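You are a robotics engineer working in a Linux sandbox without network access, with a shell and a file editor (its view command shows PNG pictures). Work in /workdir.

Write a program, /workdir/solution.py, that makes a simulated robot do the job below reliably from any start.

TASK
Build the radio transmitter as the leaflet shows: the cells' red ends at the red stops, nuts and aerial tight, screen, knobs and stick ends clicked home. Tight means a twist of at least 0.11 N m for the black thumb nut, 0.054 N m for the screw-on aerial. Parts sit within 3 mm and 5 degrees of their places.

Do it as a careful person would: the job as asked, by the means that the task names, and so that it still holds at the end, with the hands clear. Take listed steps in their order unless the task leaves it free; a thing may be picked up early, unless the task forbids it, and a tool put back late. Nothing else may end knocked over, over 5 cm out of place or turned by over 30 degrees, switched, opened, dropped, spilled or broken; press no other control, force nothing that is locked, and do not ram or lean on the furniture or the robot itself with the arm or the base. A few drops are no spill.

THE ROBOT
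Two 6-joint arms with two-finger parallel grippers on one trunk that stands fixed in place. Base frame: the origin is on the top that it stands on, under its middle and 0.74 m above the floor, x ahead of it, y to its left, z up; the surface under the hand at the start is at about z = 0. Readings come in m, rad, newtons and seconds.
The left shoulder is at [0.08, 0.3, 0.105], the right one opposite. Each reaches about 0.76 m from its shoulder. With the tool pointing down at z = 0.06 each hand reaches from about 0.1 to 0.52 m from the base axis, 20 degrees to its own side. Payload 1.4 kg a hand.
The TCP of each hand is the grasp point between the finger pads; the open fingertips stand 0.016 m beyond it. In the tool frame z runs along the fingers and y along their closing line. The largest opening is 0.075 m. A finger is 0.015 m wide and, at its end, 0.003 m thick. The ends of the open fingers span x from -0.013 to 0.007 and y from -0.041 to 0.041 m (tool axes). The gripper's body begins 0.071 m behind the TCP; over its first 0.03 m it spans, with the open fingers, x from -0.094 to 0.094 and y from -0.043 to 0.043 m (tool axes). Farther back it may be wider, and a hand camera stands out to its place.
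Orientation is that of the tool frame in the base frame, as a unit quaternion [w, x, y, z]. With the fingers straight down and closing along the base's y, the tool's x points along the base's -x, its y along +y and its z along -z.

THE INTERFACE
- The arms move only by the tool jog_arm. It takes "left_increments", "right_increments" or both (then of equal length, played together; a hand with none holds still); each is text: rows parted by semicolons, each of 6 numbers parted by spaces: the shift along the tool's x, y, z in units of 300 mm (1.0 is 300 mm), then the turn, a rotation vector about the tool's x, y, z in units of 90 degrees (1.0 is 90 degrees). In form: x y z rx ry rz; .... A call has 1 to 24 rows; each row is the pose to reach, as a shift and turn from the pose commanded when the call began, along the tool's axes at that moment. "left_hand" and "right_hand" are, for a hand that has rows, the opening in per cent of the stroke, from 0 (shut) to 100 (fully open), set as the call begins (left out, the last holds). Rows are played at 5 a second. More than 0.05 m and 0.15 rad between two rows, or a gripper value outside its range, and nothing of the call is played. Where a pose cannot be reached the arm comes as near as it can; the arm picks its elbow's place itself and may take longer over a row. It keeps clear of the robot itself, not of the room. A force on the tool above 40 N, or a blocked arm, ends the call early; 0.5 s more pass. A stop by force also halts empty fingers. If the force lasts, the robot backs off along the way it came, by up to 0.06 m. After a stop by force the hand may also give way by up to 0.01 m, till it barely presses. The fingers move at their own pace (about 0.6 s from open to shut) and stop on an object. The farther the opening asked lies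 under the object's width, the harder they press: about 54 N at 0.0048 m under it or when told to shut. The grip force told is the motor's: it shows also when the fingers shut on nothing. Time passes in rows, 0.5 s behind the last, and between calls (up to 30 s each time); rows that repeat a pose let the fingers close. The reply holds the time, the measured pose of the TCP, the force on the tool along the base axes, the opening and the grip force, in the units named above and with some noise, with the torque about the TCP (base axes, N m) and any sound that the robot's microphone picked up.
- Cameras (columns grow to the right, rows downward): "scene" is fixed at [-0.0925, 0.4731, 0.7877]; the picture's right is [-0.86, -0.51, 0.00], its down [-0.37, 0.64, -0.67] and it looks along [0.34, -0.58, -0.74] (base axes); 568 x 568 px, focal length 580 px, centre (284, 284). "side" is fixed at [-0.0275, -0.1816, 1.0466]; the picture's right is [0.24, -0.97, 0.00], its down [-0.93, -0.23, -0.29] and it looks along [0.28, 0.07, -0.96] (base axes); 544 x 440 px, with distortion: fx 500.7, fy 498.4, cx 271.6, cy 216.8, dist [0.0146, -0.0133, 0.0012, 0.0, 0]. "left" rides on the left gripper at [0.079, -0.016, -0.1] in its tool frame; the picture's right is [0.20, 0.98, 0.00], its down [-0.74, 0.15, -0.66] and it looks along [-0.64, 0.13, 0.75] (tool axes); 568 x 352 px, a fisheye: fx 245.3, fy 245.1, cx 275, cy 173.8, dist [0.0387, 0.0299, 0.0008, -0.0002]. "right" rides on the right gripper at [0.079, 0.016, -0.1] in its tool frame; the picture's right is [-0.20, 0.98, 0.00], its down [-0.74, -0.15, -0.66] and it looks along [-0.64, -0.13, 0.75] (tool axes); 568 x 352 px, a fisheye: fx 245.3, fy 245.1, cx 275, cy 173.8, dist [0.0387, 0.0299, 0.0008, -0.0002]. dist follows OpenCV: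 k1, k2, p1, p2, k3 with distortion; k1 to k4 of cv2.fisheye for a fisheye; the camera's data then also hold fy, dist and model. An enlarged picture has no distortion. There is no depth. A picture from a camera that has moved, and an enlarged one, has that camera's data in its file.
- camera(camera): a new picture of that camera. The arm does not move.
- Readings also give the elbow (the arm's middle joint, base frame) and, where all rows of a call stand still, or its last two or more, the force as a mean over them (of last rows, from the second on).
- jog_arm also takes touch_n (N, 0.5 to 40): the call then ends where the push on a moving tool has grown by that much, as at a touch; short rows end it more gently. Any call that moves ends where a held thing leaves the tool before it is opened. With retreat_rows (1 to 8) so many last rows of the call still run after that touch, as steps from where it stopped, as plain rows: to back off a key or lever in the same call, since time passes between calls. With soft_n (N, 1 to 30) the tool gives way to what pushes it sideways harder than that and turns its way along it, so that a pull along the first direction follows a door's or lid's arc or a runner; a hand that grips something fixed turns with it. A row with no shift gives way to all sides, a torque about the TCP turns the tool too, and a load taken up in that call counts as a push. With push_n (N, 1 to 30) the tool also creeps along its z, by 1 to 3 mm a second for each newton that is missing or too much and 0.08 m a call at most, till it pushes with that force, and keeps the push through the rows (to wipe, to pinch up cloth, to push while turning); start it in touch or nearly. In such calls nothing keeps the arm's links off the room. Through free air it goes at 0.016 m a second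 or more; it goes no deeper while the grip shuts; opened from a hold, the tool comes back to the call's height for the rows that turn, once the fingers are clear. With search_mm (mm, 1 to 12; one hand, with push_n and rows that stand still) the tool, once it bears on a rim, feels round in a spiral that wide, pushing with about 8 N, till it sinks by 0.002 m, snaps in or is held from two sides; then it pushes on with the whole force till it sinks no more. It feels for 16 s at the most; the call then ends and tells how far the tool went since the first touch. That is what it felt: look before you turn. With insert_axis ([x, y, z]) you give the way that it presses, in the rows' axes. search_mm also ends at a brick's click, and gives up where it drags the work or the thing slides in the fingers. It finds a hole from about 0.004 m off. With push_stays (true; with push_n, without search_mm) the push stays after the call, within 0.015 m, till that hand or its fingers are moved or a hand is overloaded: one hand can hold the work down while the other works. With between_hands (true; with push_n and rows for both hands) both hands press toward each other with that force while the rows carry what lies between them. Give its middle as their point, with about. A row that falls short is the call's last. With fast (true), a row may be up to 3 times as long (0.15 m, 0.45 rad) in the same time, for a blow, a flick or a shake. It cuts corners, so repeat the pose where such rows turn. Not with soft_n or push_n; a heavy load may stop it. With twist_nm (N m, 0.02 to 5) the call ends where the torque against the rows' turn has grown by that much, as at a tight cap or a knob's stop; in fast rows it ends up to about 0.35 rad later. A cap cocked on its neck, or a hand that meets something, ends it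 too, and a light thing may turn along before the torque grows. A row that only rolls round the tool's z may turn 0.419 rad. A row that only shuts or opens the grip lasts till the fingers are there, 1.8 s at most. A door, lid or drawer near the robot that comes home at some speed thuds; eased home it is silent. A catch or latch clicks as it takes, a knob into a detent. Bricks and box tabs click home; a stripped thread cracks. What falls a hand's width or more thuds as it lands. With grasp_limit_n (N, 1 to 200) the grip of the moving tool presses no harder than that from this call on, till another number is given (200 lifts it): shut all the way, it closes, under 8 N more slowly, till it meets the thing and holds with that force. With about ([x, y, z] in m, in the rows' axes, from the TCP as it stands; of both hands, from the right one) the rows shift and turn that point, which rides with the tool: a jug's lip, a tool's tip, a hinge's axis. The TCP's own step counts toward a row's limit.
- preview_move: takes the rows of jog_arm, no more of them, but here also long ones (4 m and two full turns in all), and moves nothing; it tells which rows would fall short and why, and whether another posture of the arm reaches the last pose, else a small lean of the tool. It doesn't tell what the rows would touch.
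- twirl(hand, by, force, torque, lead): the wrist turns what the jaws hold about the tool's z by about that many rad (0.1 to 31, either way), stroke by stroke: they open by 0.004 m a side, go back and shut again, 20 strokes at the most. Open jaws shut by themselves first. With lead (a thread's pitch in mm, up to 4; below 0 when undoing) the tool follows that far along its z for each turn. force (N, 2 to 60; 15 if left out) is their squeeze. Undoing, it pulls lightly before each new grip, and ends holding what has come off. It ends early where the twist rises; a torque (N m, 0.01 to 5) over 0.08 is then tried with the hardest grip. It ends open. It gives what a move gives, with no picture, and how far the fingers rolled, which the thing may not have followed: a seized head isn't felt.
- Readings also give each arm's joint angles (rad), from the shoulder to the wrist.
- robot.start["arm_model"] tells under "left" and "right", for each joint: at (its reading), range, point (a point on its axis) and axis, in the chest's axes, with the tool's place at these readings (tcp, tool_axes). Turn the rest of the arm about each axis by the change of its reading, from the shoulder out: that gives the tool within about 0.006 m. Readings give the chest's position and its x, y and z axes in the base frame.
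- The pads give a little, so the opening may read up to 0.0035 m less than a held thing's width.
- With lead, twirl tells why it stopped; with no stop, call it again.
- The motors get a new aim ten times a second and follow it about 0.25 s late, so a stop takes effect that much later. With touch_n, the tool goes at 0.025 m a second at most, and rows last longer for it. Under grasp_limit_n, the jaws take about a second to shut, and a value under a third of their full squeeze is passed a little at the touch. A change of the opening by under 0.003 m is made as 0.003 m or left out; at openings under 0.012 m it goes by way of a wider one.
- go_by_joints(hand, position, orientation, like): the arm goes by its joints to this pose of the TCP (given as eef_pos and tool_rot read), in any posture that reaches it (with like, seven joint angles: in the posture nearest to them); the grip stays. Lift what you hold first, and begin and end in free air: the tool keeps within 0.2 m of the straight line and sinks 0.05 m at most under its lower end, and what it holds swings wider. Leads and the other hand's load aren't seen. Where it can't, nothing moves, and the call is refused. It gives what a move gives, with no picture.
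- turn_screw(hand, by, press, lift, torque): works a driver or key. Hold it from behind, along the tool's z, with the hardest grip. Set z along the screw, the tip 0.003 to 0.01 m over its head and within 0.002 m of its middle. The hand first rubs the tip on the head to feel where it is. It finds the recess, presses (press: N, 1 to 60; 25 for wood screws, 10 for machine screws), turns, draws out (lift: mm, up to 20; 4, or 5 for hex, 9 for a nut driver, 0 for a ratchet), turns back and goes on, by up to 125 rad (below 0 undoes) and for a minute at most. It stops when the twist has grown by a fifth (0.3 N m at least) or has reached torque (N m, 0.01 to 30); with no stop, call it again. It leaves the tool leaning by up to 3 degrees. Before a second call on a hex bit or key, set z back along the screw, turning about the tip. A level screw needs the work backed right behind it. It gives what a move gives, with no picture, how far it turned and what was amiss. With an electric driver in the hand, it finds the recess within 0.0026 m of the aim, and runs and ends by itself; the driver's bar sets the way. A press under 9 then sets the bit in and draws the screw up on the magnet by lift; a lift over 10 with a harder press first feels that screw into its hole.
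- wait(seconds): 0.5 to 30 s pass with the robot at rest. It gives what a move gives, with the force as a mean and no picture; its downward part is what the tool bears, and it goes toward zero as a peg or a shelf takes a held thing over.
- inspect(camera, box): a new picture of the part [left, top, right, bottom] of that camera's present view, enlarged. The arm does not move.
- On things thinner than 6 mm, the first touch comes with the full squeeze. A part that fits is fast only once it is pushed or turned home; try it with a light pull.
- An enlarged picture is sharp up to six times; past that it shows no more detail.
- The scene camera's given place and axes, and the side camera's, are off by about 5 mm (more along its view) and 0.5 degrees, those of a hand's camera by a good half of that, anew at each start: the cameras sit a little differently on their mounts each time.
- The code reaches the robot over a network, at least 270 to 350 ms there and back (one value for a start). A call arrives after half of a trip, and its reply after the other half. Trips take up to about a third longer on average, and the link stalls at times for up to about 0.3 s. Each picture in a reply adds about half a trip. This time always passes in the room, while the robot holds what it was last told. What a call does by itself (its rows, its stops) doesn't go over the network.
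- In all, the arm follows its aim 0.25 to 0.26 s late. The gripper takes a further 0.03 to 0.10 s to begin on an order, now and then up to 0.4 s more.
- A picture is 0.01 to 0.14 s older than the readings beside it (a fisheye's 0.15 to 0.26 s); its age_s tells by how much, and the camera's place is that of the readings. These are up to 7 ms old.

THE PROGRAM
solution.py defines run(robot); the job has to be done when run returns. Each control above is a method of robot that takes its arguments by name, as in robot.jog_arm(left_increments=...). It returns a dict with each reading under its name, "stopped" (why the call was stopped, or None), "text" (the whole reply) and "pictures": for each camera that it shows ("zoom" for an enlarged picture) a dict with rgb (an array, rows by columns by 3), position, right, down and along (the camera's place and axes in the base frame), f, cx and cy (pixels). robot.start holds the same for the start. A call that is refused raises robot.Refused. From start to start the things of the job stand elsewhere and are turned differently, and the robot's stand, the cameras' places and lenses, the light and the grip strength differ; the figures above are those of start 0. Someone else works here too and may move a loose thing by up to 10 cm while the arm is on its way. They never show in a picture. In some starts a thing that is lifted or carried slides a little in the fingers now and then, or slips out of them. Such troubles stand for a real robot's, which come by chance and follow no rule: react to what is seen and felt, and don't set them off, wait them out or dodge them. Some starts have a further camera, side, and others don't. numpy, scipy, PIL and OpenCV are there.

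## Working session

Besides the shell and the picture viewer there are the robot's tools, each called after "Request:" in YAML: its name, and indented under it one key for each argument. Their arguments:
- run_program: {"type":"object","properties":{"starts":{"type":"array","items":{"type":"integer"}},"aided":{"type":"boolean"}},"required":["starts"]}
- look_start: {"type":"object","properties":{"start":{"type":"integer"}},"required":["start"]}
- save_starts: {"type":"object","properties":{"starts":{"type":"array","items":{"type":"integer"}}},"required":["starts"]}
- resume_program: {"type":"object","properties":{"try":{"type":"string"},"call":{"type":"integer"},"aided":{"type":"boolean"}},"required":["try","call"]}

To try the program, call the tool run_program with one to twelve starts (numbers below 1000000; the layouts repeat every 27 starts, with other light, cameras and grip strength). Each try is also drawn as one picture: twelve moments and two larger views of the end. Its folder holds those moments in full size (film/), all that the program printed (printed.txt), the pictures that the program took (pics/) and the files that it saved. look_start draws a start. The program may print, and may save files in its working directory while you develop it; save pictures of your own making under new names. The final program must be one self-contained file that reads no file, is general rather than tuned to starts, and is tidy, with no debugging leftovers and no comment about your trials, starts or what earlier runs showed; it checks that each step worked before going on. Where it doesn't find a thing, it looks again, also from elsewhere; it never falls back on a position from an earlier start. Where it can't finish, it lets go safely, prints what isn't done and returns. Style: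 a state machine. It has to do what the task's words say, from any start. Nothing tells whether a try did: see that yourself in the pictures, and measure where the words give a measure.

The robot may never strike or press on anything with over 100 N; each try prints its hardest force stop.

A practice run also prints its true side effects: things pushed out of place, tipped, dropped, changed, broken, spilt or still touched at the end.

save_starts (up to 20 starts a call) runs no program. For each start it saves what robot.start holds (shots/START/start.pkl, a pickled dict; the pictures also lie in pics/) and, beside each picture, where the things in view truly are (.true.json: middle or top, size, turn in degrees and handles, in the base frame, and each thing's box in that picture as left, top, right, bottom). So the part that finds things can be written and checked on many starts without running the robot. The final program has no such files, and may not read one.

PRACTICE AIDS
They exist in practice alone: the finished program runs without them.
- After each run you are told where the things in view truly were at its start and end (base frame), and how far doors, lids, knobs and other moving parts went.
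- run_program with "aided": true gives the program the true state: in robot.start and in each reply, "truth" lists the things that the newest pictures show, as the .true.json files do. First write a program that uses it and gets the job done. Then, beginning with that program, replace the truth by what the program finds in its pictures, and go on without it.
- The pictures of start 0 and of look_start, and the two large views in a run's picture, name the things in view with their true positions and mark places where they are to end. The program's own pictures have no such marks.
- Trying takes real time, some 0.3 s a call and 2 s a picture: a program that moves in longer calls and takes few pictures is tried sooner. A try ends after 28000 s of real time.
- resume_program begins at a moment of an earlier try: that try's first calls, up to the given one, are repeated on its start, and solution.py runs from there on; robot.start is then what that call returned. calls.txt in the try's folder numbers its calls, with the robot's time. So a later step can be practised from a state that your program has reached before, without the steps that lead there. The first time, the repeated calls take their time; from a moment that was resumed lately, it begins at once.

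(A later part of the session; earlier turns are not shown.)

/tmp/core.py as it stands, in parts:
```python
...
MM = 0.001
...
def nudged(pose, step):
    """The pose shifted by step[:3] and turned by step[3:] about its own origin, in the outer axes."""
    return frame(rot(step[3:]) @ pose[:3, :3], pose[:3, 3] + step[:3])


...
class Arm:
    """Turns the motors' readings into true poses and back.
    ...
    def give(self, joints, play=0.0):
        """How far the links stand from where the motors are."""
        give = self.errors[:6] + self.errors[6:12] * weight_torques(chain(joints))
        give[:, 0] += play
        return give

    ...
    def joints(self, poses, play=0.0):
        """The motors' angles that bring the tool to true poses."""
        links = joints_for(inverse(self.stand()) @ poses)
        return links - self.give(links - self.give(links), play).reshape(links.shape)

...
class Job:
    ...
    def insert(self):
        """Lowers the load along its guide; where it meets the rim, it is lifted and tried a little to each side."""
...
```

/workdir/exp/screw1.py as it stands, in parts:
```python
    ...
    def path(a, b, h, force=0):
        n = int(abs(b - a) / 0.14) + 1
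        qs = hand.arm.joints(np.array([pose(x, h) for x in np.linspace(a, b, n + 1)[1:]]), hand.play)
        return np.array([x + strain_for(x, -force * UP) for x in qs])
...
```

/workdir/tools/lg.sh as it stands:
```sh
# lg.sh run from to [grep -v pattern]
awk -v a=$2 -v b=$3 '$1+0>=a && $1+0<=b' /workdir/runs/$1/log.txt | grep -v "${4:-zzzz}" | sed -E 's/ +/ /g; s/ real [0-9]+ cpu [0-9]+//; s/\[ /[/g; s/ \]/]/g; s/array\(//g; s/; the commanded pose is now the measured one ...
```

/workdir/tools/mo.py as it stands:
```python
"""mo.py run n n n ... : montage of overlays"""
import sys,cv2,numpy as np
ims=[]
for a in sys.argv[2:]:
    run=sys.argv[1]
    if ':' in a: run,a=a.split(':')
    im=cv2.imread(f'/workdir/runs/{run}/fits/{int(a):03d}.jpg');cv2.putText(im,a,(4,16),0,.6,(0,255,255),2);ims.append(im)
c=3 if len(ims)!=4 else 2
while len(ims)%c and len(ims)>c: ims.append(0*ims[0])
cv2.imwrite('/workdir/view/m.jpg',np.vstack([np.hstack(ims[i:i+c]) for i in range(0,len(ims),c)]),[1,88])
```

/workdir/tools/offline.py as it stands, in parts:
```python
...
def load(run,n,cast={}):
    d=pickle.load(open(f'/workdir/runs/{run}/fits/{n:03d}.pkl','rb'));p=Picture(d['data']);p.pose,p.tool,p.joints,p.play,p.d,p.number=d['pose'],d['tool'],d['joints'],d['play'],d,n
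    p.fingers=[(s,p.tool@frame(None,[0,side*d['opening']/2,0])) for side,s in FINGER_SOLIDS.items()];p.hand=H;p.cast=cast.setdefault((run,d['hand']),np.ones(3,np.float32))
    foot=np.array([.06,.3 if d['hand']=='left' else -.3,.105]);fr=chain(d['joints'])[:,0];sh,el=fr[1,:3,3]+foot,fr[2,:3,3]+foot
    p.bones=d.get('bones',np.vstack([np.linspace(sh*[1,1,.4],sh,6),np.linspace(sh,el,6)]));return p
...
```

View /workdir/view/m.jpg

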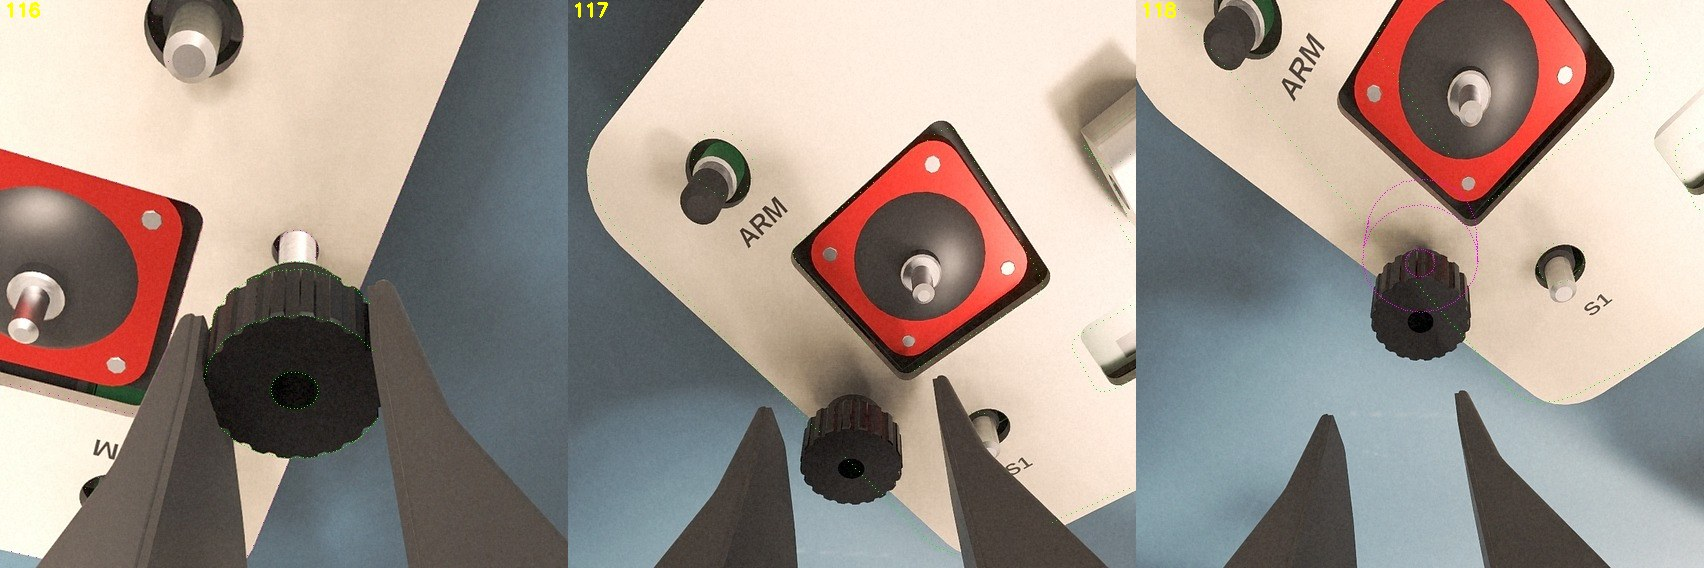

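View /workdir/runs/021_start135/film/07_835s.png

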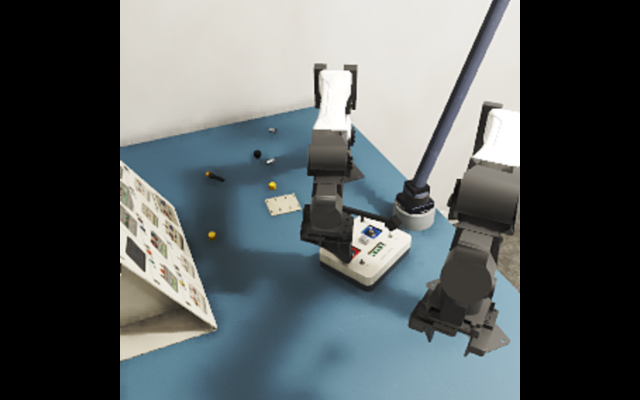

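```bash
cd /workdir; export OMP_NUM_THREADS=1 OPENBLAS_NUM_THREADS=1; cat src/[a-y]_*.py > /tmp/core.py; cat > /tmp/t.py <<'E'
import sys; sys.path.insert(0,'/tmp')
from core import *
import pickle
np.set_printoptions(precision=3,suppress=True,linewidth=200)
d=pickle.load(open('runs/021_start135/fits/117.pkl','rb')); e=pickle.load(open('runs/021_start135/fits/118.pkl','rb'))
arm=Arm([.06,-.3,.105],d['mount']); arm.errors=d['errors']
print(np.degrees(arm.errors[:12]))
for x in (d,e):
    print('q',x['joints'],'link',x['joints']+arm.give(x['joints'])[0])
t=nudged(d['tool'],np.array([-1.69,-5.67,-1.26,0,0,0])*MM+np.radians([0,0,0,-1.77,.43,0]))
q=arm.joints(t); print('target 472',q,q+arm.give(q)[0])
t=nudged(e['tool'],np.array([-9.24,-31.93,5.61,0,0,0])*MM+np.radians([0,0,0,-8.33,2.39,-.19]))
q=arm.joints(t); print('target 486',q,q+arm.give(q)[0])
s=pickle.load(open('shots/0/start.pkl','rb'))
for j in s['arm_model']['right']['joints'] if 'joints' in s['arm_model']['right'] else s['arm_model']['right']: print(j)
E
python /tmp/t.py
python - <<'E'
import pickle,glob,numpy as np,sys
sys.path.insert(0,'/tmp')
from core import *
for r in sorted(glob.glob('/workdir/runs/02[01]_*')):
    best={}
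    for f in sorted(glob.glob(r+'/fits/*.pkl')):
        d=pickle.load(open(f,'rb')); h=d['hand']; best.setdefault(h,[]).append((d['joints'][3],d['joints'][5],d['errors']))
    for h,v in best.items():
        v2=sorted(v,key=lambda x:-x[0])[:3]
        print(r[-12:],h,'off3 %.1f'%np.degrees(v[-1][2][3]),['%.2f/%.1f'%(a,b) for a,b,_ in v2], np.degrees(v[-1][2][:6]).round(1))
E
```

```text
[-0.325  0.3   -1.213  6.348  1.026 -1.873  0.     0.021  0.03   0.517  0.791  0.123]
q [ 1.24   0.934  0.647  1.421 -0.033 -0.386] link [ 1.234  0.943  0.628  1.533 -0.015 -0.418]
q [ 1.234  0.988  0.458  1.392 -0.036 -0.315] link [ 1.229  0.998  0.439  1.506 -0.018 -0.348]
target 472 [ 1.238  0.945  0.636  1.453 -0.03  -0.385] [ 1.233  0.954  0.618  1.564 -0.012 -0.418]
target 486 [ 1.231  1.082  0.259  1.649 -0.026 -0.316] [ 1.226  1.092  0.24   1.762 -0.008 -0.348]
at
range
point
axis
slides
tcp
tool_axes
020_start108 left off3 -2.8 ['1.42/-0.0', '1.39/-0.0', '1.38/-1.1'] [ 0.  -0.  -0.8 -2.8  2.5  1.2]
020_start108 right off3 0.0 ['1.40/-0.0', '1.13/1.8', '1.03/1.9'] [0. 0. 0. 0. 0. 0.]
020_start109 left off3 -1.5 ['1.42/-1.1', '1.42/-1.2', '1.40/1.5'] [-0.3 -0.2  0.3 -1.5  0.7  1.4]
020_start109 right off3 0.7 ['1.48/-0.3', '1.45/-1.5', '1.43/0.4'] [ 0.1  0.2 -0.5  0.7  0.9 -2.6]
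020_start110 left off3 3.7 ['1.43/-0.7', '1.43/-1.1', '1.41/0.0'] [ 0.7  0.1 -0.5  3.7  1.5 -3.5]
020_start110 right off3 1.4 ['1.43/1.1', '1.40/0.0', '1.39/0.7'] [-0.7  0.2 -0.4  1.4 -3.5  1. ]
020_start111 left off3 -2.8 ['1.45/1.1', '1.41/-1.6', '1.39/-0.0'] [ 0.  -0.1 -0.6 -2.8  1.5 -1.8]
020_start111 right off3 -1.4 ['1.42/1.9', '1.42/1.3', '1.39/0.0'] [-0.1 -0.4  1.1 -1.4  1.8 -0. ]
021_start113 left off3 1.4 ['1.45/-1.9', '1.45/1.0', '1.41/-1.2'] [-0.3  0.8  0.   1.4 -2.4 -1.6]
021_start113 right off3 -0.2 ['1.44/-1.6', '1.43/0.7', '1.42/-0.8'] [ 0.4  0.3  0.  -0.2 -0.7 -2.8]
021_start114 left off3 -0.5 ['1.43/0.9', '1.41/-1.4', '1.41/0.6'] [-0.4 -0.6  0.2 -0.5 -2.   0.8]
021_start114 right off3 -0.5 ['1.51/-0.3', '1.43/-1.4', '1.43/-1.9'] [ 0.4 -0.  -1.2 -0.5  0.2  1.9]
021_start115 left off3 1.8 ['1.43/0.9', '1.41/0.9', '1.40/0.0'] [0.4 0.1 1.  1.8 0.6 2.6]
021_start115 right off3 0.1 ['1.41/0.4', '1.40/1.2', '1.39/1.7'] [-0.2  0.2 -0.4  0.1 -1.5 -0.6]
021_start116 left off3 1.2 ['1.43/-1.7', '1.41/-1.3', '1.40/0.0'] [-0.2  0.2 -0.5  1.2 -1.7  1.6]
021_start116 right off3 -0.6 ['1.53/-0.3', '1.42/-1.9', '1.40/-0.3'] [ 0.4  0.9 -0.3 -0.6  0.3 -0.3]
021_start118 left off3 -1.1 ['1.43/-0.3', '1.42/1.9', '1.42/-0.5'] [-0.3  0.2 -1.1 -1.1  0.6 -1.1]
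021_start118 right off3 1.4 ['1.48/1.8', '1.43/0.7', '1.42/-1.9'] [ 0.1  0.  -0.5  1.4  0.4  1.4]
021_start119 left off3 -3.2 ['1.43/1.5', '1.42/1.6', '1.41/-1.5'] [-0.  -0.2 -0.4 -3.2 -0.5 -1.2]
021_start119 right off3 -4.7 ['1.42/1.0', '1.41/1.0', '1.40/-0.0'] [ 0.1  0.2 -1.2 -4.7  0.5 -3.3]
021_start135 left off3 -2.5 ['1.43/-1.4', '1.40/-0.3', '1.39/-0.3'] [-0.2 -0.3 -1.2 -2.5  2.5  1. ]
021_start135 right off3 6.3 ['1.42/-0.4', '1.42/1.2', '1.42/-0.2'] [-0.3  0.3 -1.2  6.3  1.  -1.9]
021_start136 left off3 -1.8 ['1.47/-1.1', '1.42/-1.7', '1.41/-0.6'] [-0.2  0.1 -0.3 -1.8  0.6  1.3]
021_start136 right off3 0.5 ['1.46/-0.3', '1.45/-1.5', '1.44/-1.7'] [ 0.1  0.7  0.   0.5  0.9 -2.5]
```

```bash
cd /workdir; bash tools/lg.sh 021_start136 608 650 'take_aim' 330; grep -n "seated?" runs/021_start136/log.txt | cut -c1-140
```

```text
608 pic 132 load knob True 0.751 off [-0.03 -0.01 0.09 -0.05 0.09 0.03] 
608 pic 132 locate face shell True 0.832 111 moved [0.2 -0.04 0.31 0.12 0. 0.18] z 19.0 tilt 0.70
608 guide board 0.0 0 [0. 0. 0. 0. 0. 0.]
609 glide [-0.17 0.44 0.31] left [0.15 0.43 0.41 0.05 0.07 -0.22]
610 glide [0.15 0.43 0.41] left [0.47 0.36 -0.18 -0.01 -0.11 0.04]
611 glide [0.47 0.36 -0.18] left [0.57 0.56 -0.18 0. -0. -0.06]
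612 glide [0.57 0.56 -0.18] left [0.18 0.31 -0.08 0. -0. -0.07]
612 == insert knob pat 0.97
613 glide [0.13 0.28 -5.] left [-0.32 0.27 -0.81 -0.07 0.09 0.14]
614 glide [-0.36 0.24 -5.] left [0.51 -0.44 0.23 0.05 0.08 -0.11]
615 glide [0.49 -0.46 -2.15] left [-0.29 -0.06 -2.37 -0.07 0.09 0.16]
616 press 2.5 [-0.98 -0.85 0.27 -0.34 0.41 -0.21]
616 == push knob pat 0.97 h 0.3
617 press 10 [-1.95 -0.5 -1.47 -0.19 0.74 -0.13]
618 press 18 [-2.49 -1.09 -2.86 -0.17 0.85 -0.18]
619 press 25 [-3.36 -2.9 -5.83 -0.71 1.14 -0.17]
620 press 31 [-3.69 -3.54 -10.92 -1.36 1.44 -0.14]
621 jog_arm right {} F [0.6, 0.1, 2.0] T -0.03 op 0.017 49.6 STOP stopped in row 4 (right hand): the arm was blocked
621 press 36 [-0.32 -0.41 -0.32 -0.16 -0.07 -0.23]
621 == retry knob pat 0.97 h -0.3
624 glide [0. 0. 19.31] left [-0.17 -1.04 -0.69 -0.21 0.14 -0.]
624 == carry knob pat 0.92
625 travel right 3 q [1.19 0.7 0.98 1.44 -0.05 -1.73] left [0. 0.5 -1.61 -0.1 -0.14 0.26]
626 pic 133 load knob True 0.73 off [-0.14 -0.04 0.24 0.05 0.11 0.02] 
626 pic 133 locate face shell True 0.664 115 moved [0.36 0.37 0.34 -0.01 0.05 -0.08] z 19.4 tilt 0.75
626 guide board 0.847 42 [-0.13 -1.25 -0. 0.05 -0.01 0.04]
626 == align knob pat 0.92
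627 glide [1.07 -0.76 -18.59] left [0.29 0.95 0.59 0.34 -0.04 0.11]
628 pic 134 load knob True 0.753 off [0.03 0. -0.08 0.14 0.2 -0.01] 
628 pic 134 locate face shell True 0.836 116 moved [-0.71 0.05 0.23 0.1 -0.08 0.05] z 19.6 tilt 0.63
628 guide board 0.0 0 [0. 0. 0. 0. 0. 0.]
629 glide [-0.68 0.98 0.56] left [0.7 0.46 -0.42 -0.01 0.01 0.2]
630 glide [0.7 0.46 -0.42] left [0.14 0.05 -1.11 -0.11 0. -0.2]
631 glide [0.14 0.05 -1.11] left [0.13 0.05 -1.01 -0. 0. -0.]
632 glide [0.13 0.05 -1.01] left [0.03 -0.23 -0.3 -0.11 0.01 -0.11]
632 == insert knob pat 0.92
633 glide [-0.01 -0.25 -5.] left [-0.42 -1.12 -2.48 -0.06 -0.04 0.09]
634 press 2.5 [-1.35 -0.03 5.47 -0.55 0.79 -0.16]
634 == push knob pat 0.92 h 5.5
635 press 10 [-2.15 0.07 -1.56 -0.95 1.29 -0.19]
636 press 18 [-2.38 -0.21 -3.26 -1.16 1.43 -0.21]
637 press 25 [-3.42 -1.6 -5.94 -1.47 1.69 -0.22]
638 press 31 [-4.32 -1.98 -11.25 -1.9 1.96 -0.22]
639 jog_arm right {} F [0.2, 2.1, 4.3] T 0.03 op 0.017 50.0 STOP stopped in row 4 (right hand): the arm was blocked
639 press 36 [-0.55 0.26 -1.2 -0.87 -0.1 -0.3]
639 == retry knob pat 0.92 h -1.2
642 glide [0. 0. 18.6] left [-0.8 -0.36 -0.52 -0.21 0.13 -0.04]
642 == put_aside knob pat 0.85
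642 == set_down knob pat 0.80
643 travel right 5 q [1.33 0.25 1.87 0.99 -0.04 -0.03] left [-0.74 -0.78 -0.37 -0.07 -0.08 -0.07]
644 pic 135 load knob True 0.712 off [-0. -0.04 -0.11 0.39 0.58 -0.01] 
645 glide [-1.22 -0.82 -17.41] left [-0.07 -0.78 0.52 -0.09 -0.09 0.2]
646 glide [-0.07 -0.78 -4.48] left [-0.32 -0.94 -2.11 -0.14 0.16 -0.05]
649 glide [0. 0. 30.] left [-0.23 0.28 0.63 0.01 -0.01 -0.16]
650 pic 136 locate knob True 0.685 447 moved [0.16 0.87 -0.03 0. -0.02 2.46] z -0.0 tilt 0.02
650 == choose knob pat 0.80
650 plan knob [0.13 -0.02 0.01] 2 0.0s [('left', 0, '', 18, 32, 0.0, [0.13, -0.02, 0.])), ('left', 0, '', 18, 32, 0.05, [0.27, 0.1 , 0.04]))]
650 == approach knob pat 0.78
134: 148  286.5    seated? board 0.812 [-0.14  0.23  0.6   0.1   0.    0.06]
176: 179  333.6    seated? screen 0.808 [-0.48  0.3   1.36  0.02  0.58  0.08]
212: 209  376.4    seated? cell 0.878 [ 0.32 -0.8   0.99 -0.36 -1.64 -0.1 ]
255: 244  432.8    seated? cell 0.903 [0.48 0.77 1.1  1.   1.32 0.15]
294: 275  479.1    seated? toggle 0.784 [ 0.16 -0.25  1.54  0.03 -0.52  0.15]
336: 310  533.9    seated? toggle 0.815 [-0.16 -0.45  0.67  0.01 -0.54  0.22]
368: 335  574.6    seated? module 0.834 [-0.8  -0.24  0.94 -0.06 -0.54  0.17]
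420: 379  648.4    seated? red gimbal 0.823 [ 0.1  -0.48  0.74  0.07 -0.3   0.  ]
455: 407  689.9    seated? blue gimbal 0.852 [ 0.35  0.36  0.98 -0.1  -0.03  0.24]
491: 438  737.8    seated? face shell 0.757 [-0.15 -1.11  1.36 -0.    0.62 -0.02]
587: 526  976.2    seated? thumb nut 0.813 [-0.58 -0.51  0.58  0.49  1.78 -1.1 ]
663: 593 1173.8    seated? thumb nut 0.76 [-0.96  0.01  0.94 -0.12 -0.37 -0.34]
```

```bash
cd /workdir; cat src/c_parts.py | sed -n 60,264p
```

```text
        pieces.append(Solid([ring, ring + 17 * MM * UP], "dark", lines=False))
    pieces += fence(0, 52, 3, 14, 41.2, 29.2, 2.2, "dark")
    for side, pin in ((-1, -40), (1, 34)):
        pieces += fence(side * 42, 14, 3, 12, 49.2, 49.2, 2.2, "dark") + fence(side * 60, 52, 3, 15, 23.2, 23.2, 2.2, "dark")
        pieces += [rod(side * 74.5, -3, "dark", (3, 10), (17, 10)), rod(side * 74.5, -3, "dark", (17, 5), (48.5, 5), (52, 2.9)),
                   rod(pin, -28, "dark", (3, 12.6), (12.5, 12.6)), rod(pin, -28, "dark", (12.5, 4.1), (17, 4.1), (19.3, 2.4))]
        for end in (-1, 1):
            x = side * 35.5 + end * 22
            pieces += [block(x, -55.3, 3, 9.7, 8, 18.8, "dark"), block(x, -66, 3, 19, 8, 2.6, "dark"),
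                       block(x, -44.6, 3, 19, 8, 2.6, "dark"),
                       block(side * 35.5 + end * 34.3, -55.3, 3, 22.7, 2.5, 14, "red" if end > 0 else "silver")]
    return [piece.moved(frame(None, MM * UP)) for piece in pieces] + [block(0, 0, 0, 1, 150, 120, "dark", lines=False)]


def face_shell():
    pieces = [block(0, 0, 0, 22.8, 170, 140, "white", 14), block(0, 6, 22.8, 37.6, 12.1, 19.7, "white"),
              Mark(circle(0, 50.8, 22.8, 11.3), "dark"), Mark(oblong(0, -28, 22.8, 49.3, 18.1, 2.9), "dark")]
    for side in (-1, 1):
        pieces += [Mark(oblong(side * 42, 14, 22.8, 38.1, 38.1, 2.8), "dark"), Mark(circle(side * 60, 51.8, 22.8, 10.9), "dark"),
                   Mark(circle(side * 74.5, -3, 22.8, 5.8), "dark"), Mark(circle(side * 54, -28, 22.8, 11.1), "dark")]
    return pieces


def board():
    pieces = [block(0, 0, 0, 2, 134, 26, "green", 2.2), block(41.9, 0, 2, 7.6, 7, 22, "white"),
              Mark(circle(-40, 0, 2, 5.56)), Mark(circle(34, 0, 2, 5.56)), Mark(oblong(0, 0, 2, 30, 11), "dark", lines=False)]
    for x in (-54, 54):
        pieces += [block(x, 0, 2, 10.3, 12.7, 12.7, "silver"), rod(x, 0, "dark", (10.3, 8.1), (26.2, 8.1)),
                   rod(x, 0, "silver", (26.2, 5.85), (36.4, 5.85), (38, 3.75))]
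    return pieces + fence(0, 0, 2, 10, 31.1, 12.15, 2, "dark")


def screen():
    return [Solid([oblong(0, 0, 10, 55.8, 22.4), oblong(0, 0, 19.2, 55.8, 22.4), oblong(0, 0, 20, 54.2, 20.8)], "dark"),
            block(-25.1, 0, 0, 10, 4.8, 20.2, "dark"), block(25.1, 0, 0, 10, 4.8, 20.2, "dark"),
            block(0, 11.7, 12, 20, 40, 2.5, "orange"), Mark(oblong(0, -1.2, 20, 50, 15.2), "white")] + [
        Mark(oblong(x, -7.2 + height / 2, 20, 6, height), "dark")
        for x, height in ((-15.9, 5.7), (-5.5, 11.7), (5.0, 8.5), (15.5, 11.7))]


def cell():
    return [rod(0, 0, "green", (-32.25, 18), (22.1, 18)), rod(0, 0, "red", (22.1, 18), (32.25, 18)),
            Mark(circle(0, 0, 32.25, 7.5), "silver"), Mark(circle(0, 0, -32.25, 13.7), "silver")]


def toggle():
    return [casing(27.1, 16, 16, "green"), rod(0, 0, "silver", (27.1, 8), (36.4, 8)), rod(0, 0, "silver", (36.4, 3.5), (41, 3.5)),
            rod(0, 0, "dark", (41, 6.55), (49.5, 6.55), (51.5, 3.8))]


def module():
    return [casing(25.2, 34, 22, "orange"), rod(0, 0, "gold", (25.2, 8.9), (35.35, 8.9)),
            rod(0, 0, "gold", (35.35, 6), (42.3, 6), (44.3, 4))]


def gimbal(colour):
    return [casing(28.3, 42, 42, "dark"), block(0, 0, 28.3, 33.25, 35.1, 35.1, colour, 6), Mark(circle(0, 0, 33.25, 26.75)),
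            rod(0, 0, "dark", (33.25, 26.75), (36.25, 18.7), (37.25, 8), lines=False), rod(0, 0, "silver", (36.25, 8), (39.8, 8)),
            rod(0, 0, "silver", (39.8, 4), (48.3, 4), (49.5, 2.2))] + [
        Mark(circle(x, y, 33.5, 2.95, 8)) for x in (-13, 13) for y in (-13, 13)]


def nut():
    return [rod(0, 0, "dark", (0, 13.2), (8.5, 13.2)), rod(0, 0, "dark", (8.5, 21.6), (18, 21.6)),
            Mark(circle(0, 0, 0, 5.6)), Mark(circle(0, 0, 18, 5.6))]


def knob():
    return [rod(0, 0, "yellow", (0, 17.9), (11.4, 17.9)), rod(0, 0, "yellow", (11.4, 16.8), (13.7, 16.8), (14.75, 14.7)),
            Mark(circle(0, 0, 0, 6.6), "dark")]


def stick_end():
    return [rod(0, 0, "silver", (0, 12), (10.45, 12)), rod(0, 0, "silver", (10.45, 13.5), (20.8, 13.5)),
            Mark(circle(0, 0, 0, 5.2), "dark"), Mark(circle(0, 0, 20.8, 1.8, 8))]


def aerial():
    return [rod(0, 0, "gold", (0, 15.6), (9.3, 15.6)), rod(0, 0, "dark", (9.3, 15.2), (18.6, 15.2), (20.1, 12.4)),
            rod(0, 0, "dark", (20.1, 10.7), (51, 10.7), (55.4, 6.4))]


def cell_tray():
    return [block(0, 0, 0, 4, 63, 82, "white")] + [
        block(x, y + dy, 4, 12, 8, 2, "white", lines=False) for x in (-20, 20) for y in (-24, 24) for dy in (-10.3, 10.3)]


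class Grip:
    """A way to hold a part: the tool's pose in the part's frame and the width between the pads."""

    def __init__(self, pose, width, lean, cost, rough=False):
        self.pose, self.width, self.lean, self.cost, self.rough = pose, width, lean, cost, rough


class Kind:
    """A kind of thing. turns is how often it repeats about its z (0: round); sites are where the pads may go.

    A site is a point, the heading of the closing line, the width there, how far the fingertips reach
    past the point, and the leans of the tool from the part's z, all in mm and degrees.
    telltale is the colour that gives it away, the tones in which that shows, and the least and most mm2 of them.
    """

    def __init__(self, name, pieces, turns, telltale, sites=(), stances=((0, 0),), count=1):
        self.name, self.turns, self.telltale, self.count = name, turns, telltale, count
        self.shape = Shape(pieces, np.clip(np.ptp(Shape(pieces, 9).corners, axis=0).max() / (70 * MM), 0.5, 1.5))
        self.size = norm(self.shape.high - self.shape.low)
        self.skin = self.shape.skin(500 if self.size > 0.1 else 260)
        self.stances = [self.resting(rot_y(pitch * DEG) @ rot_z(roll * DEG)) for pitch, roll in stances]
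        self.grips = [grip for rank, site in enumerate(sites) for grip in self.grips_at(rank, *site)]
        self.rough_grips = [grip for rest in self.stances if not turns and abs(rest[2, 2]) < 0.7 for grip in self.fetches(rest)]

    def resting(self, turn):
        """The pose so turned that rests on the table with its middle over the origin."""
        middle = turn @ self.shape.middle
        return frame(turn, [-middle[0], -middle[1], -(self.shape.corners @ turn[2]).min()])

    def spins(self, pose):
        """The poses that the part can't be told from; a lying round part gets its y level."""
        if self.turns:
            angles = np.arange(self.turns) * 2 * np.pi / self.turns
        elif abs(pose[2, 2]) > 0.7:
            angles = np.arange(18) * 20 * DEG
        else:
            angles = math.atan2(pose[2, 1], pose[2, 0]) + np.array([0, np.pi])
        return np.array([pose @ frame(rot_z(angle)) for angle in angles])

    def nearest(self, pose, other):
        """Of the poses that the part can't be told from, the one that is turned most like the other."""
        return max(self.spins(pose), key=lambda spun: np.sum(spun[:3, :3] * other[:3, :3]))

    def grips_at(self, rank, point, closing, width, bite, leans):
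        for flip, lean in itertools.product((0,) if self.turns % 2 == 0 else (0, 180), leans):
            turn = rot_z((closing + flip - 90) * DEG) @ DOWN @ rot_y(lean * DEG)
            hand = np.vstack([cloud.at((width + 3) * MM) for cloud in (FINGER_ENDS, HAND_BODY)])
            for depth in np.arange(bite, -0.1, -0.5):
                pose = frame(turn, np.array(point) * MM) @ frame(None, [0, 0, depth * MM - FINGERTIP])
                tools = [spun @ pose for stance in self.stances for spun in self.spins(stance)]
                lowest = [carry(tool, FINGER_ENDS.at(width * MM))[:, 2].min() for tool in tools if tool[2, 2] < -0.6]
                if lowest and min(lowest) > 1.1 * MM and depth_in(self.shape.solids, carry(pose, hand)) < -0.2 * MM:
                    yield Grip(pose, width * MM, lean, 0.15 * rank)
                    break

    def fetches(self, rest):
        """Rough grips for a round part that lies in a tight place: tilted, by its ends, or askew."""
        across, length = self.grips[-1].width, self.shape.high[2] - self.shape.low[2]
        ways = [(0, tilt, across, 0.5) for tilt in (-15, 15)] + [(90, 0, length, 0.8)]
        ways += [(swing, 0, across + 2 * MM, 1.3) for swing in (-22, 22)]
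        ways += [(swing, 0, length + 1.5 * MM, 1.3) for swing in (70, 110) if length < 0.03]
        for (swing, tilt, width, cost), flip, lean in itertools.product(ways, (0, 180), (0, 20, -20, 38, -38, -48)):
            turn = rot_z((swing + flip) * DEG) @ DOWN @ rot_x(tilt * DEG) @ rot_y(lean * DEG)
            tool = frame(turn, carry(rest, self.shape.middle)) @ frame(None, [0, 0, -12 * MM])
            tool[2, 3] += max(1.1 * MM - carry(tool, FINGER_ENDS.at(width + 6 * MM))[:, 2].min(), 0)
            yield Grip(inverse(rest) @ tool, width, lean, cost, rough=True)


UPRIGHT = (0, 20, -20, 38, -38)
TURNING = (40, 70, -70, 90, -90, 110, -110, 140, -140, 160, -160, 180)
ACROSS = (90, -90, 70, -70, 110, -110, 52, -52, 128, -128)
LYING, ANY_SIDE = ((0, 0), (90, 0), (180, 0)), ((0, 0), (90, 0), (90, 90))
EVERY_WAY = UPRIGHT + TURNING
BACK = Kind("back shell", back_shell(), 1, ("dark", "dark grey light red", 9000, 50000))
FACE = Kind("face shell", face_shell(), 1, ("white", "light grey", 8000, 45000),
            [((0, 6, 30), 0, 12.1, 5.5, UPRIGHT), ((0, 6, 30), 90, 19.7, 5.5, UPRIGHT)])
BOARD = Kind("board", board(), 1, ("green", "green", 500, 5000),
             [((0, 0, 7), 90, 12.15, 4, UPRIGHT), ((0, 0, 7), 0, 31.1, 4, UPRIGHT)])
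SCREEN = Kind("screen", screen(), 1, ("orange", "orange yellow", 20, 500),
              [((0, 0, 15), 90, 24.1, 6, UPRIGHT), ((0, 0, 15), 0, 55.8, 6, EVERY_WAY)])
CELL = Kind("cell", cell(), 0, ("green", "green", 250, 2600),
            [((0, 0, z), 90, 18, 3, ACROSS) for z in (0, -6, 6, -13, 13)], ((90, 0),), 2)
TOGGLE = Kind("toggle", toggle(), 4, ("green", "green", 70, 1200), [((0, 0, 20), 90, 16, 5, EVERY_WAY)], ANY_SIDE[:2], 2)
MODULE = Kind("module", module(), 2, ("orange", "orange red yellow", 350, 2500),
              [((0, 0, 19), 90, 22, 4, EVERY_WAY), ((0, 0, 19), 0, 34, 4, EVERY_WAY)], ANY_SIDE)
RED_GIMBAL = Kind("red gimbal", gimbal("red"), 4, ("red", "red", 150, 1800), [((0, 0, 21), 90, 42, 5, EVERY_WAY)], ANY_SIDE[:2])
BLUE_GIMBAL = Kind("blue gimbal", gimbal("blue"), 4, ("dark", "dark grey light blue", 700, 7000),
                   [((0, 0, 21), 90, 42, 5, EVERY_WAY)], ANY_SIDE[:2])
NUT = Kind("thumb nut", nut(), 0, ("dark", "dark", 130, 1600), [((0, 0, 13.5), 90, 21.8, 5.5, EVERY_WAY)], LYING, 2)
KNOB = Kind("knob", knob(), 0, ("yellow", "yellow orange", 100, 700), [((0, 0, 8), 90, 17.9, 5, EVERY_WAY)], LYING, 2)
STICK_END = Kind("stick end", stick_end(), 0, ("silver", "light grey", 50, 700), [((0, 0, 15.5), 90, 13.5, 5, EVERY_WAY)], LYING, 2)
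AERIAL = Kind("aerial", aerial(), 0, ("gold", "orange yellow", 25, 350),
              [((0, 0, 13), 90, 15.3, 5, UPRIGHT), ((0, 0, 27), 90, 10.7, 4, (45,) + TURNING[1:])], ((0, 0), (93, 0)))
TRAY = Kind("cell tray", cell_tray(), 2, ("white", "light", 1500, 9000))
KINDS = (BACK, FACE, BOARD, RED_GIMBAL, BLUE_GIMBAL, MODULE, CELL, SCREEN, TOGGLE, KNOB, AERIAL, TRAY, NUT, STICK_END)


class Step:
    """A part's seat in the back shell's frame, and how high above it the part first meets its guide.

    on is the step whose part carries that guide, if the shell doesn't; push (N) or twist (N m) makes the part fast;
    short is how far above the seat the fingers have to let it go.
    """

    def __init__(self, kind, place, rise, on=None, push=0, twist=0, short=0, turn=None):
        self.kind, self.seat, self.rise = kind, frame(turn, np.array(place) * MM), rise * MM
        self.on, self.push, self.twist, self.short = on, push, twist, short * MM


BOARD_STEP, MODULE_STEP, FACE_STEP = Step(BOARD, (0, -28, 13.9), 6.5), Step(MODULE, (0, 52, 4.3), 11), Step(FACE, (0, 0, 18.2), 19)
GIMBAL_STEPS = [Step(RED_GIMBAL, (-42, 14, 4.3), 9), Step(BLUE_GIMBAL, (42, 14, 4.3), 9)]
STEPS = [BOARD_STEP, Step(SCREEN, (0, -28, 15.9), 8, BOARD_STEP, push=25),
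         *(Step(CELL, (x, -55.3, 19.8), 13, short=4, turn=rot_y(90 * DEG)) for x in (-35.5, 35.5)),
         *(Step(TOGGLE, (x, 52, 4.3), 12) for x in (-60, 60)), MODULE_STEP, *GIMBAL_STEPS, FACE_STEP,
         *(Step(NUT, (x, -3, 41), 12, twist=0.2) for x in (-74.5, 74.5)),
         *(Step(KNOB, (x, -28, 41.7), 10, BOARD_STEP, push=25) for x in (-54, 54)),
         *(Step(STICK_END, (x, 14, 44), 10, gimbal, push=25) for x, gimbal in zip((-42, 42), GIMBAL_STEPS)),
         Step(AERIAL, (0, 52, 41), 7.5, MODULE_STEP, twist=0.12)]
```

```bash
cd /workdir; export OMP_NUM_THREADS=1; cat > tools/tr.py <<'E'
import sys,pickle,glob,numpy as np
np.set_printoptions(precision=1,suppress=True,linewidth=200)
run=sys.argv[1]
for n in sys.argv[2:]:
    d=pickle.load(open('/workdir/runs/%s/fits/%03d.pkl'%(run,int(n)),'rb'))
    print(n,d['state'])
    for t in d['truth'] or []:
        print('  ',{k:v for k,v in t.items() if k in('name','middle','top','turn','turn_deg','size')})
E
grep -n "pic.*face shell" runs/021_start136/log.txt | sed -n '10,30p' | cut -c1-170; python tools/tr.py 021_start136 133; cat runs/021_start136/printed.txt | tail -30 | cut -c1-250
```

```text
472: 421  714.5  pic 109 load face shell True 0.826 off [-0.13  0.04 -0.18 -0.    0.01 -0.05] 
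476: 424  718.1  pic 110 load face shell True 0.829 off [-0.14  0.04 -0.18 -0.01  0.06 -0.05] 
530: 472  802.2  pic 118 locate face shell True 0.68 198 moved [ 1.4   0.06 -0.19 -0.01  0.05  0.17] z 18.0 tilt 0.08
535: 474  804.4  pic 119 locate face shell True 0.68 168 moved [-0.41 -0.71 -0.09 -0.04  0.04 -0.03] z 17.9 tilt 0.10
571: 512  951.8  pic 120 locate face shell True 0.676 268 moved [ 0.11  1.39  0.2   0.04 -0.02 -0.15] z 18.1 tilt 0.07
586: 526  976.2  pic 121 locate face shell True 0.745 356 moved [-0.21  0.51  0.08  0.    0.01 -0.4 ] z 18.2 tilt 0.06
604: 539 1001.1  pic 124 locate face shell True 0.669 243 moved [-1.63  0.69  0.03 -0.36  0.04  0.09] z 18.2 tilt 0.42
609: 541 1003.3  pic 125 locate face shell True 0.743 229 moved [ 0.19 -0.38 -0.05 -0.34  0.15 -0.23] z 18.2 tilt 0.78
613: 543 1005.4  pic 126 locate face shell True 0.8 212 moved [-0.03 -1.19 -0.2  -0.19  0.1  -0.15] z 18.0 tilt 1.00
647: 579 1148.6  pic 127 locate face shell True 0.798 362 moved [ 0.69 -1.03 -0.19  0.22  0.03  0.11] z 17.8 tilt 0.80
662: 593 1173.8  pic 128 locate face shell True 0.754 381 moved [ 1.97 -0.56  0.36  0.11 -0.04  0.32] z 18.2 tilt 0.68
680: 606 1195.5  pic 131 locate face shell True 0.71 116 moved [-0.38  0.85  0.55  0.13  0.33  0.19] z 18.7 tilt 0.77
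685: 608 1197.5  pic 132 locate face shell True 0.832 111 moved [ 0.2  -0.04  0.31  0.12  0.    0.18] z 19.0 tilt 0.70
709: 626 1225.3  pic 133 locate face shell True 0.664 115 moved [ 0.36  0.37  0.34 -0.01  0.05 -0.08] z 19.4 tilt 0.75
714: 628 1227.5  pic 134 locate face shell True 0.836 116 moved [-0.71  0.05  0.23  0.1  -0.08  0.05] z 19.6 tilt 0.63
759: 665 1291.3  pic 139 locate face shell True 0.826 199 moved [-0.18 -0.47  0.05  0.15  0.01 -0.11] z 19.7 tilt 0.59
764: 667 1293.4  pic 140 locate face shell True 0.717 149 moved [-0.    0.02 -0.46  0.14 -0.02 -0.16] z 19.2 tilt 0.55
787: 685 1321.1  pic 141 locate face shell True 0.708 114 moved [-0.15  0.07  0.15  0.06  0.02 -0.09] z 19.3 tilt 0.57
792: 687 1323.2  pic 142 locate face shell True 0.709 148 moved [-0.02 -0.2  -0.33  0.07 -0.04 -0.02] z 19.0 tilt 0.54
836: 724 1380.6  pic 147 locate face shell True 0.755 167 moved [ 0.45 -0.02 -0.18 -0.12 -0.23  0.29] z 18.8 tilt 0.30
842: 727 1383.9  pic 148 locate face shell True 0.789 188 moved [-0.28  0.02 -0.    0.04 -0.11  0.07] z 18.8 tilt 0.20
133 ('carry', 'knob')
   {'name': 'transmitter back shell', 'size': [0.17, 0.14, 0.052]}
   {'name': 'transmitter face shell', 'size': [0.17, 0.14, 0.038]}
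   {'name': 'main board', 'size': [0.134, 0.026, 0.038]}
   {'name': 'radio module', 'size': [0.034, 0.022, 0.045]}
   {'name': 'red stick gimbal', 'size': [0.042, 0.042, 0.05]}
   {'name': 'toggle unit', 'size': [0.016, 0.016, 0.052]}
   {'name': 'green round cell', 'size': [0.065, 0.018, 0.018]}
   {'name': 'blue stick gimbal', 'size': [0.042, 0.042, 0.05]}
   {'name': 'toggle unit', 'size': [0.016, 0.016, 0.052]}
   {'name': 'green round cell', 'size': [0.065, 0.018, 0.018]}
   {'name': 'display screen', 'size': [0.056, 0.024, 0.02]}
   {'name': 'black thumb nut', 'size': [0.022, 0.022, 0.018]}
   {'name': 'silver stick end', 'size': [0.014, 0.014, 0.021]}
   {'name': 'yellow knob', 'size': [0.018, 0.018, 0.015]}
   {'name': 'black thumb nut', 'size': [0.022, 0.022, 0.018]}
   {'name': 'silver stick end', 'size': [0.014, 0.014, 0.021]}
Not done: knob, knob, stick end, stick end, aerial - the knob could not be put in
```

```bash
cd /workdir; export OMP_NUM_THREADS=1; cat > tools/tr.py <<'E'
import sys,pickle,glob,numpy as np
np.set_printoptions(precision=1,suppress=True,linewidth=200)
run=sys.argv[1]
for n in sys.argv[2:]:
    d=pickle.load(open('/workdir/runs/%s/fits/%03d.pkl'%(run,int(n)),'rb'))
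    print(n,d['state'])
    for t in d['truth'] or []:
        print('  ',t['name'][-12:],*['%s=%s'%(k,v) for k,v in t.items() if k not in('name','size','box','boxes','handles')])
E
python tools/tr.py 021_start136 133 | cut -c1-150; grep -h "press \(10\|18\|25\|31\|36\)" runs/02[01]_start1{10,11,16,18}/log.txt | cut -c1-100 | head -70;  python tools/mo.py 021_start136 131 132 134
```

```text
133 ('carry', 'knob')
   r back shell centre=[0.292, 0.052, 0.026] yaw=-90.0 tilt=0 foot_top_z=[0.0, 0.052]
   r face shell centre=[0.292, 0.052, 0.038] yaw=-90.0 tilt=1 foot_top_z=[0.018, 0.058]
   main board centre=[0.264, 0.052, 0.033] yaw=-90.0 tilt=0 foot_top_z=[0.014, 0.052]
   radio module centre=[0.343, 0.052, 0.027] yaw=-89.0 tilt=0 foot_top_z=[0.004, 0.049]
   stick gimbal centre=[0.305, 0.094, 0.029] yaw=90.0 tilt=0 foot_top_z=[0.004, 0.054]
   toggle unit centre=[0.344, 0.112, 0.03] yaw=0.0 tilt=0 foot_top_z=[0.004, 0.056]
   n round cell centre=[0.237, 0.017, 0.02] yaw=-90.0 tilt=7 foot_top_z=[0.01, 0.03]
   stick gimbal centre=[0.306, 0.011, 0.029] yaw=90.0 tilt=0 foot_top_z=[0.004, 0.054]
   toggle unit centre=[0.344, -0.008, 0.03] yaw=-89.0 tilt=0 foot_top_z=[0.004, 0.056]
   n round cell centre=[0.236, 0.087, 0.02] yaw=-90.0 tilt=7 foot_top_z=[0.01, 0.03]
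   splay screen centre=[0.264, 0.052, 0.026] yaw=-90.0 tilt=0 foot_top_z=[0.016, 0.037]
   ck thumb nut centre=[0.288, 0.127, 0.051] yaw=60.0 tilt=0 foot_top_z=[0.042, 0.06]
   er stick end centre=[0.119, -0.233, 0.007] yaw=-80.0 tilt=90 foot_top_z=[0.0, 0.014]
   yellow knob centre=[0.263, 0.107, 0.081] yaw=-47.0 tilt=1 foot_top_z=[0.073, 0.089]
   ck thumb nut centre=[0.289, -0.022, 0.051] yaw=-118.0 tilt=0 foot_top_z=[0.042, 0.06]
   er stick end centre=[0.311, -0.326, 0.007] yaw=-44.0 tilt=90 foot_top_z=[0.0, 0.014]
 154  310.0    press 10 [-0.45 -0.32  1.95 -0.04  0.19 -0.03]
 155  311.7    press 18 [-0.2  -0.57  1.15 -0.28  0.28 -0.02]
 156  313.4    press 25 [-0.28 -0.38 -0.04 -0.17  0.29  0.06]
 626 1243.0    press 10 [-0.08 -0.72  0.32 -0.09  0.12  0.01]
 627 1244.7    press 18 [-0.27 -0.41 -1.28  0.14  0.04 -0.13]
 659 1292.2    press 10 [-0.45 -0.14  0.39  0.13 -0.08 -0.12]
 660 1293.9    press 18 [-0.61  0.28 -1.17  0.13  0.18 -0.02]
 741 1426.8    press 10 [ 0.31  0.16  0.81 -0.15 -0.1  -0.17]
 742 1428.5    press 18 [ 0.33  0.31 -0.65 -0.25  0.11 -0.23]
 800 1523.1    press 10 [-0.48  0.37  0.61 -0.01 -0.22 -0.2 ]
 801 1524.8    press 18 [-0.57  0.45 -0.98 -0.14 -0.12 -0.1 ]
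 158  296.8    press 10 [-0.63  0.37  0.69  0.08  0.15 -0.36]
 159  298.4    press 18 [-1.31  0.14 -0.53  0.17  0.22 -0.26]
 614 1150.0    press 10 [-0.25  0.21  1.01  0.02  0.52 -0.04]
 615 1151.6    press 18 [-0.71  0.11 -0.59  0.07  0.84  0.02]
 660 1212.2    press 10 [ 0.37 -1.86 -0.64 -0.26  0.14  0.23]
 661 1213.8    press 18 [ 0.26 -2.06 -1.98 -0.05  0.27  0.24]
 768 1378.0    press 10 [-0.09 -0.29  0.77 -0.12  0.05  0.1 ]
 769 1379.6    press 18 [ 0.01 -0.79 -0.33 -0.12  0.05  0.1 ]
 842 1491.9    press 10 [ 0.71  0.38  0.95  0.15 -0.27 -0.37]
 843 1493.5    press 18 [ 1.25  0.55 -0.79  0.39 -0.31 -0.22]
 163  339.6    press 10 [ 0.68 -0.39  1.71  0.07 -0.14  0.15]
 164  341.3    press 18 [ 0.83 -0.54  0.61  0.07 -0.14  0.2 ]
 165  343.0    press 25 [ 1.02 -0.39 -0.46  0.22 -0.08  0.15]
 646 1376.8    press 10 [ 1.02  0.33  0.48  0.24 -0.03 -0.03]
 647 1378.7    press 18 [ 1.28  0.66 -1.08  0.49 -0.03  0.06]
 713 1492.4    press 10 [ 1.19  1.32  0.54  0.2  -0.29 -0.11]
 714 1494.3    press 18 [ 1.2   1.41 -1.16  0.17 -0.4  -0.11]
 777 1606.0    press 10 [ 0.66  1.85  1.89  0.17  0.05 -0.09]
 778 1607.9    press 18 [ 0.88  1.98  0.41  0.27 -0.01  0.02]
 849 1740.7    press 10 [-0.16  0.28  1.04  0.05  0.03  0.16]
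 850 1742.6    press 18 [-0.02  0.24 -0.55  0.05  0.04  0.12]
 171  355.3    press 10 [-0.48  0.25  0.4  -0.05  0.28 -0.17]
 172  357.0    press 18 [-0.62  0.34 -0.78 -0.21  0.44 -0.15]
 173  358.7    press 25 [-1.04  0.54 -2.77 -0.29  0.68 -0.13]
 635 1334.4    press 10 [-0.68  0.14 -0.81  0.47  0.03  0.03]
 636 1336.3    press 18 [-2.03 -0.28 -3.08  0.14  0.18  0.14]
 673 1395.6    press 10 [-1.65  0.22 -0.25  0.03  0.25  0.08]
 674 1397.4    press 18 [-1.81  0.22 -2.33 -0.15  0.39  0.07]
 789 1587.6    press 10 [ 0.43  2.91  0.53  1.02  0.29 -0.07]
 790 1589.4    press 18 [ 0.52  3.08 -1.17  1.17  0.23  0.06]
1040 2110.8    press 10 [-0.82  0.26  0.96 -0.02 -0.26  0.13]
1041 2112.7    press 18 [-1.1  -0.65 -1.29 -0.43 -0.06  0.15]
```

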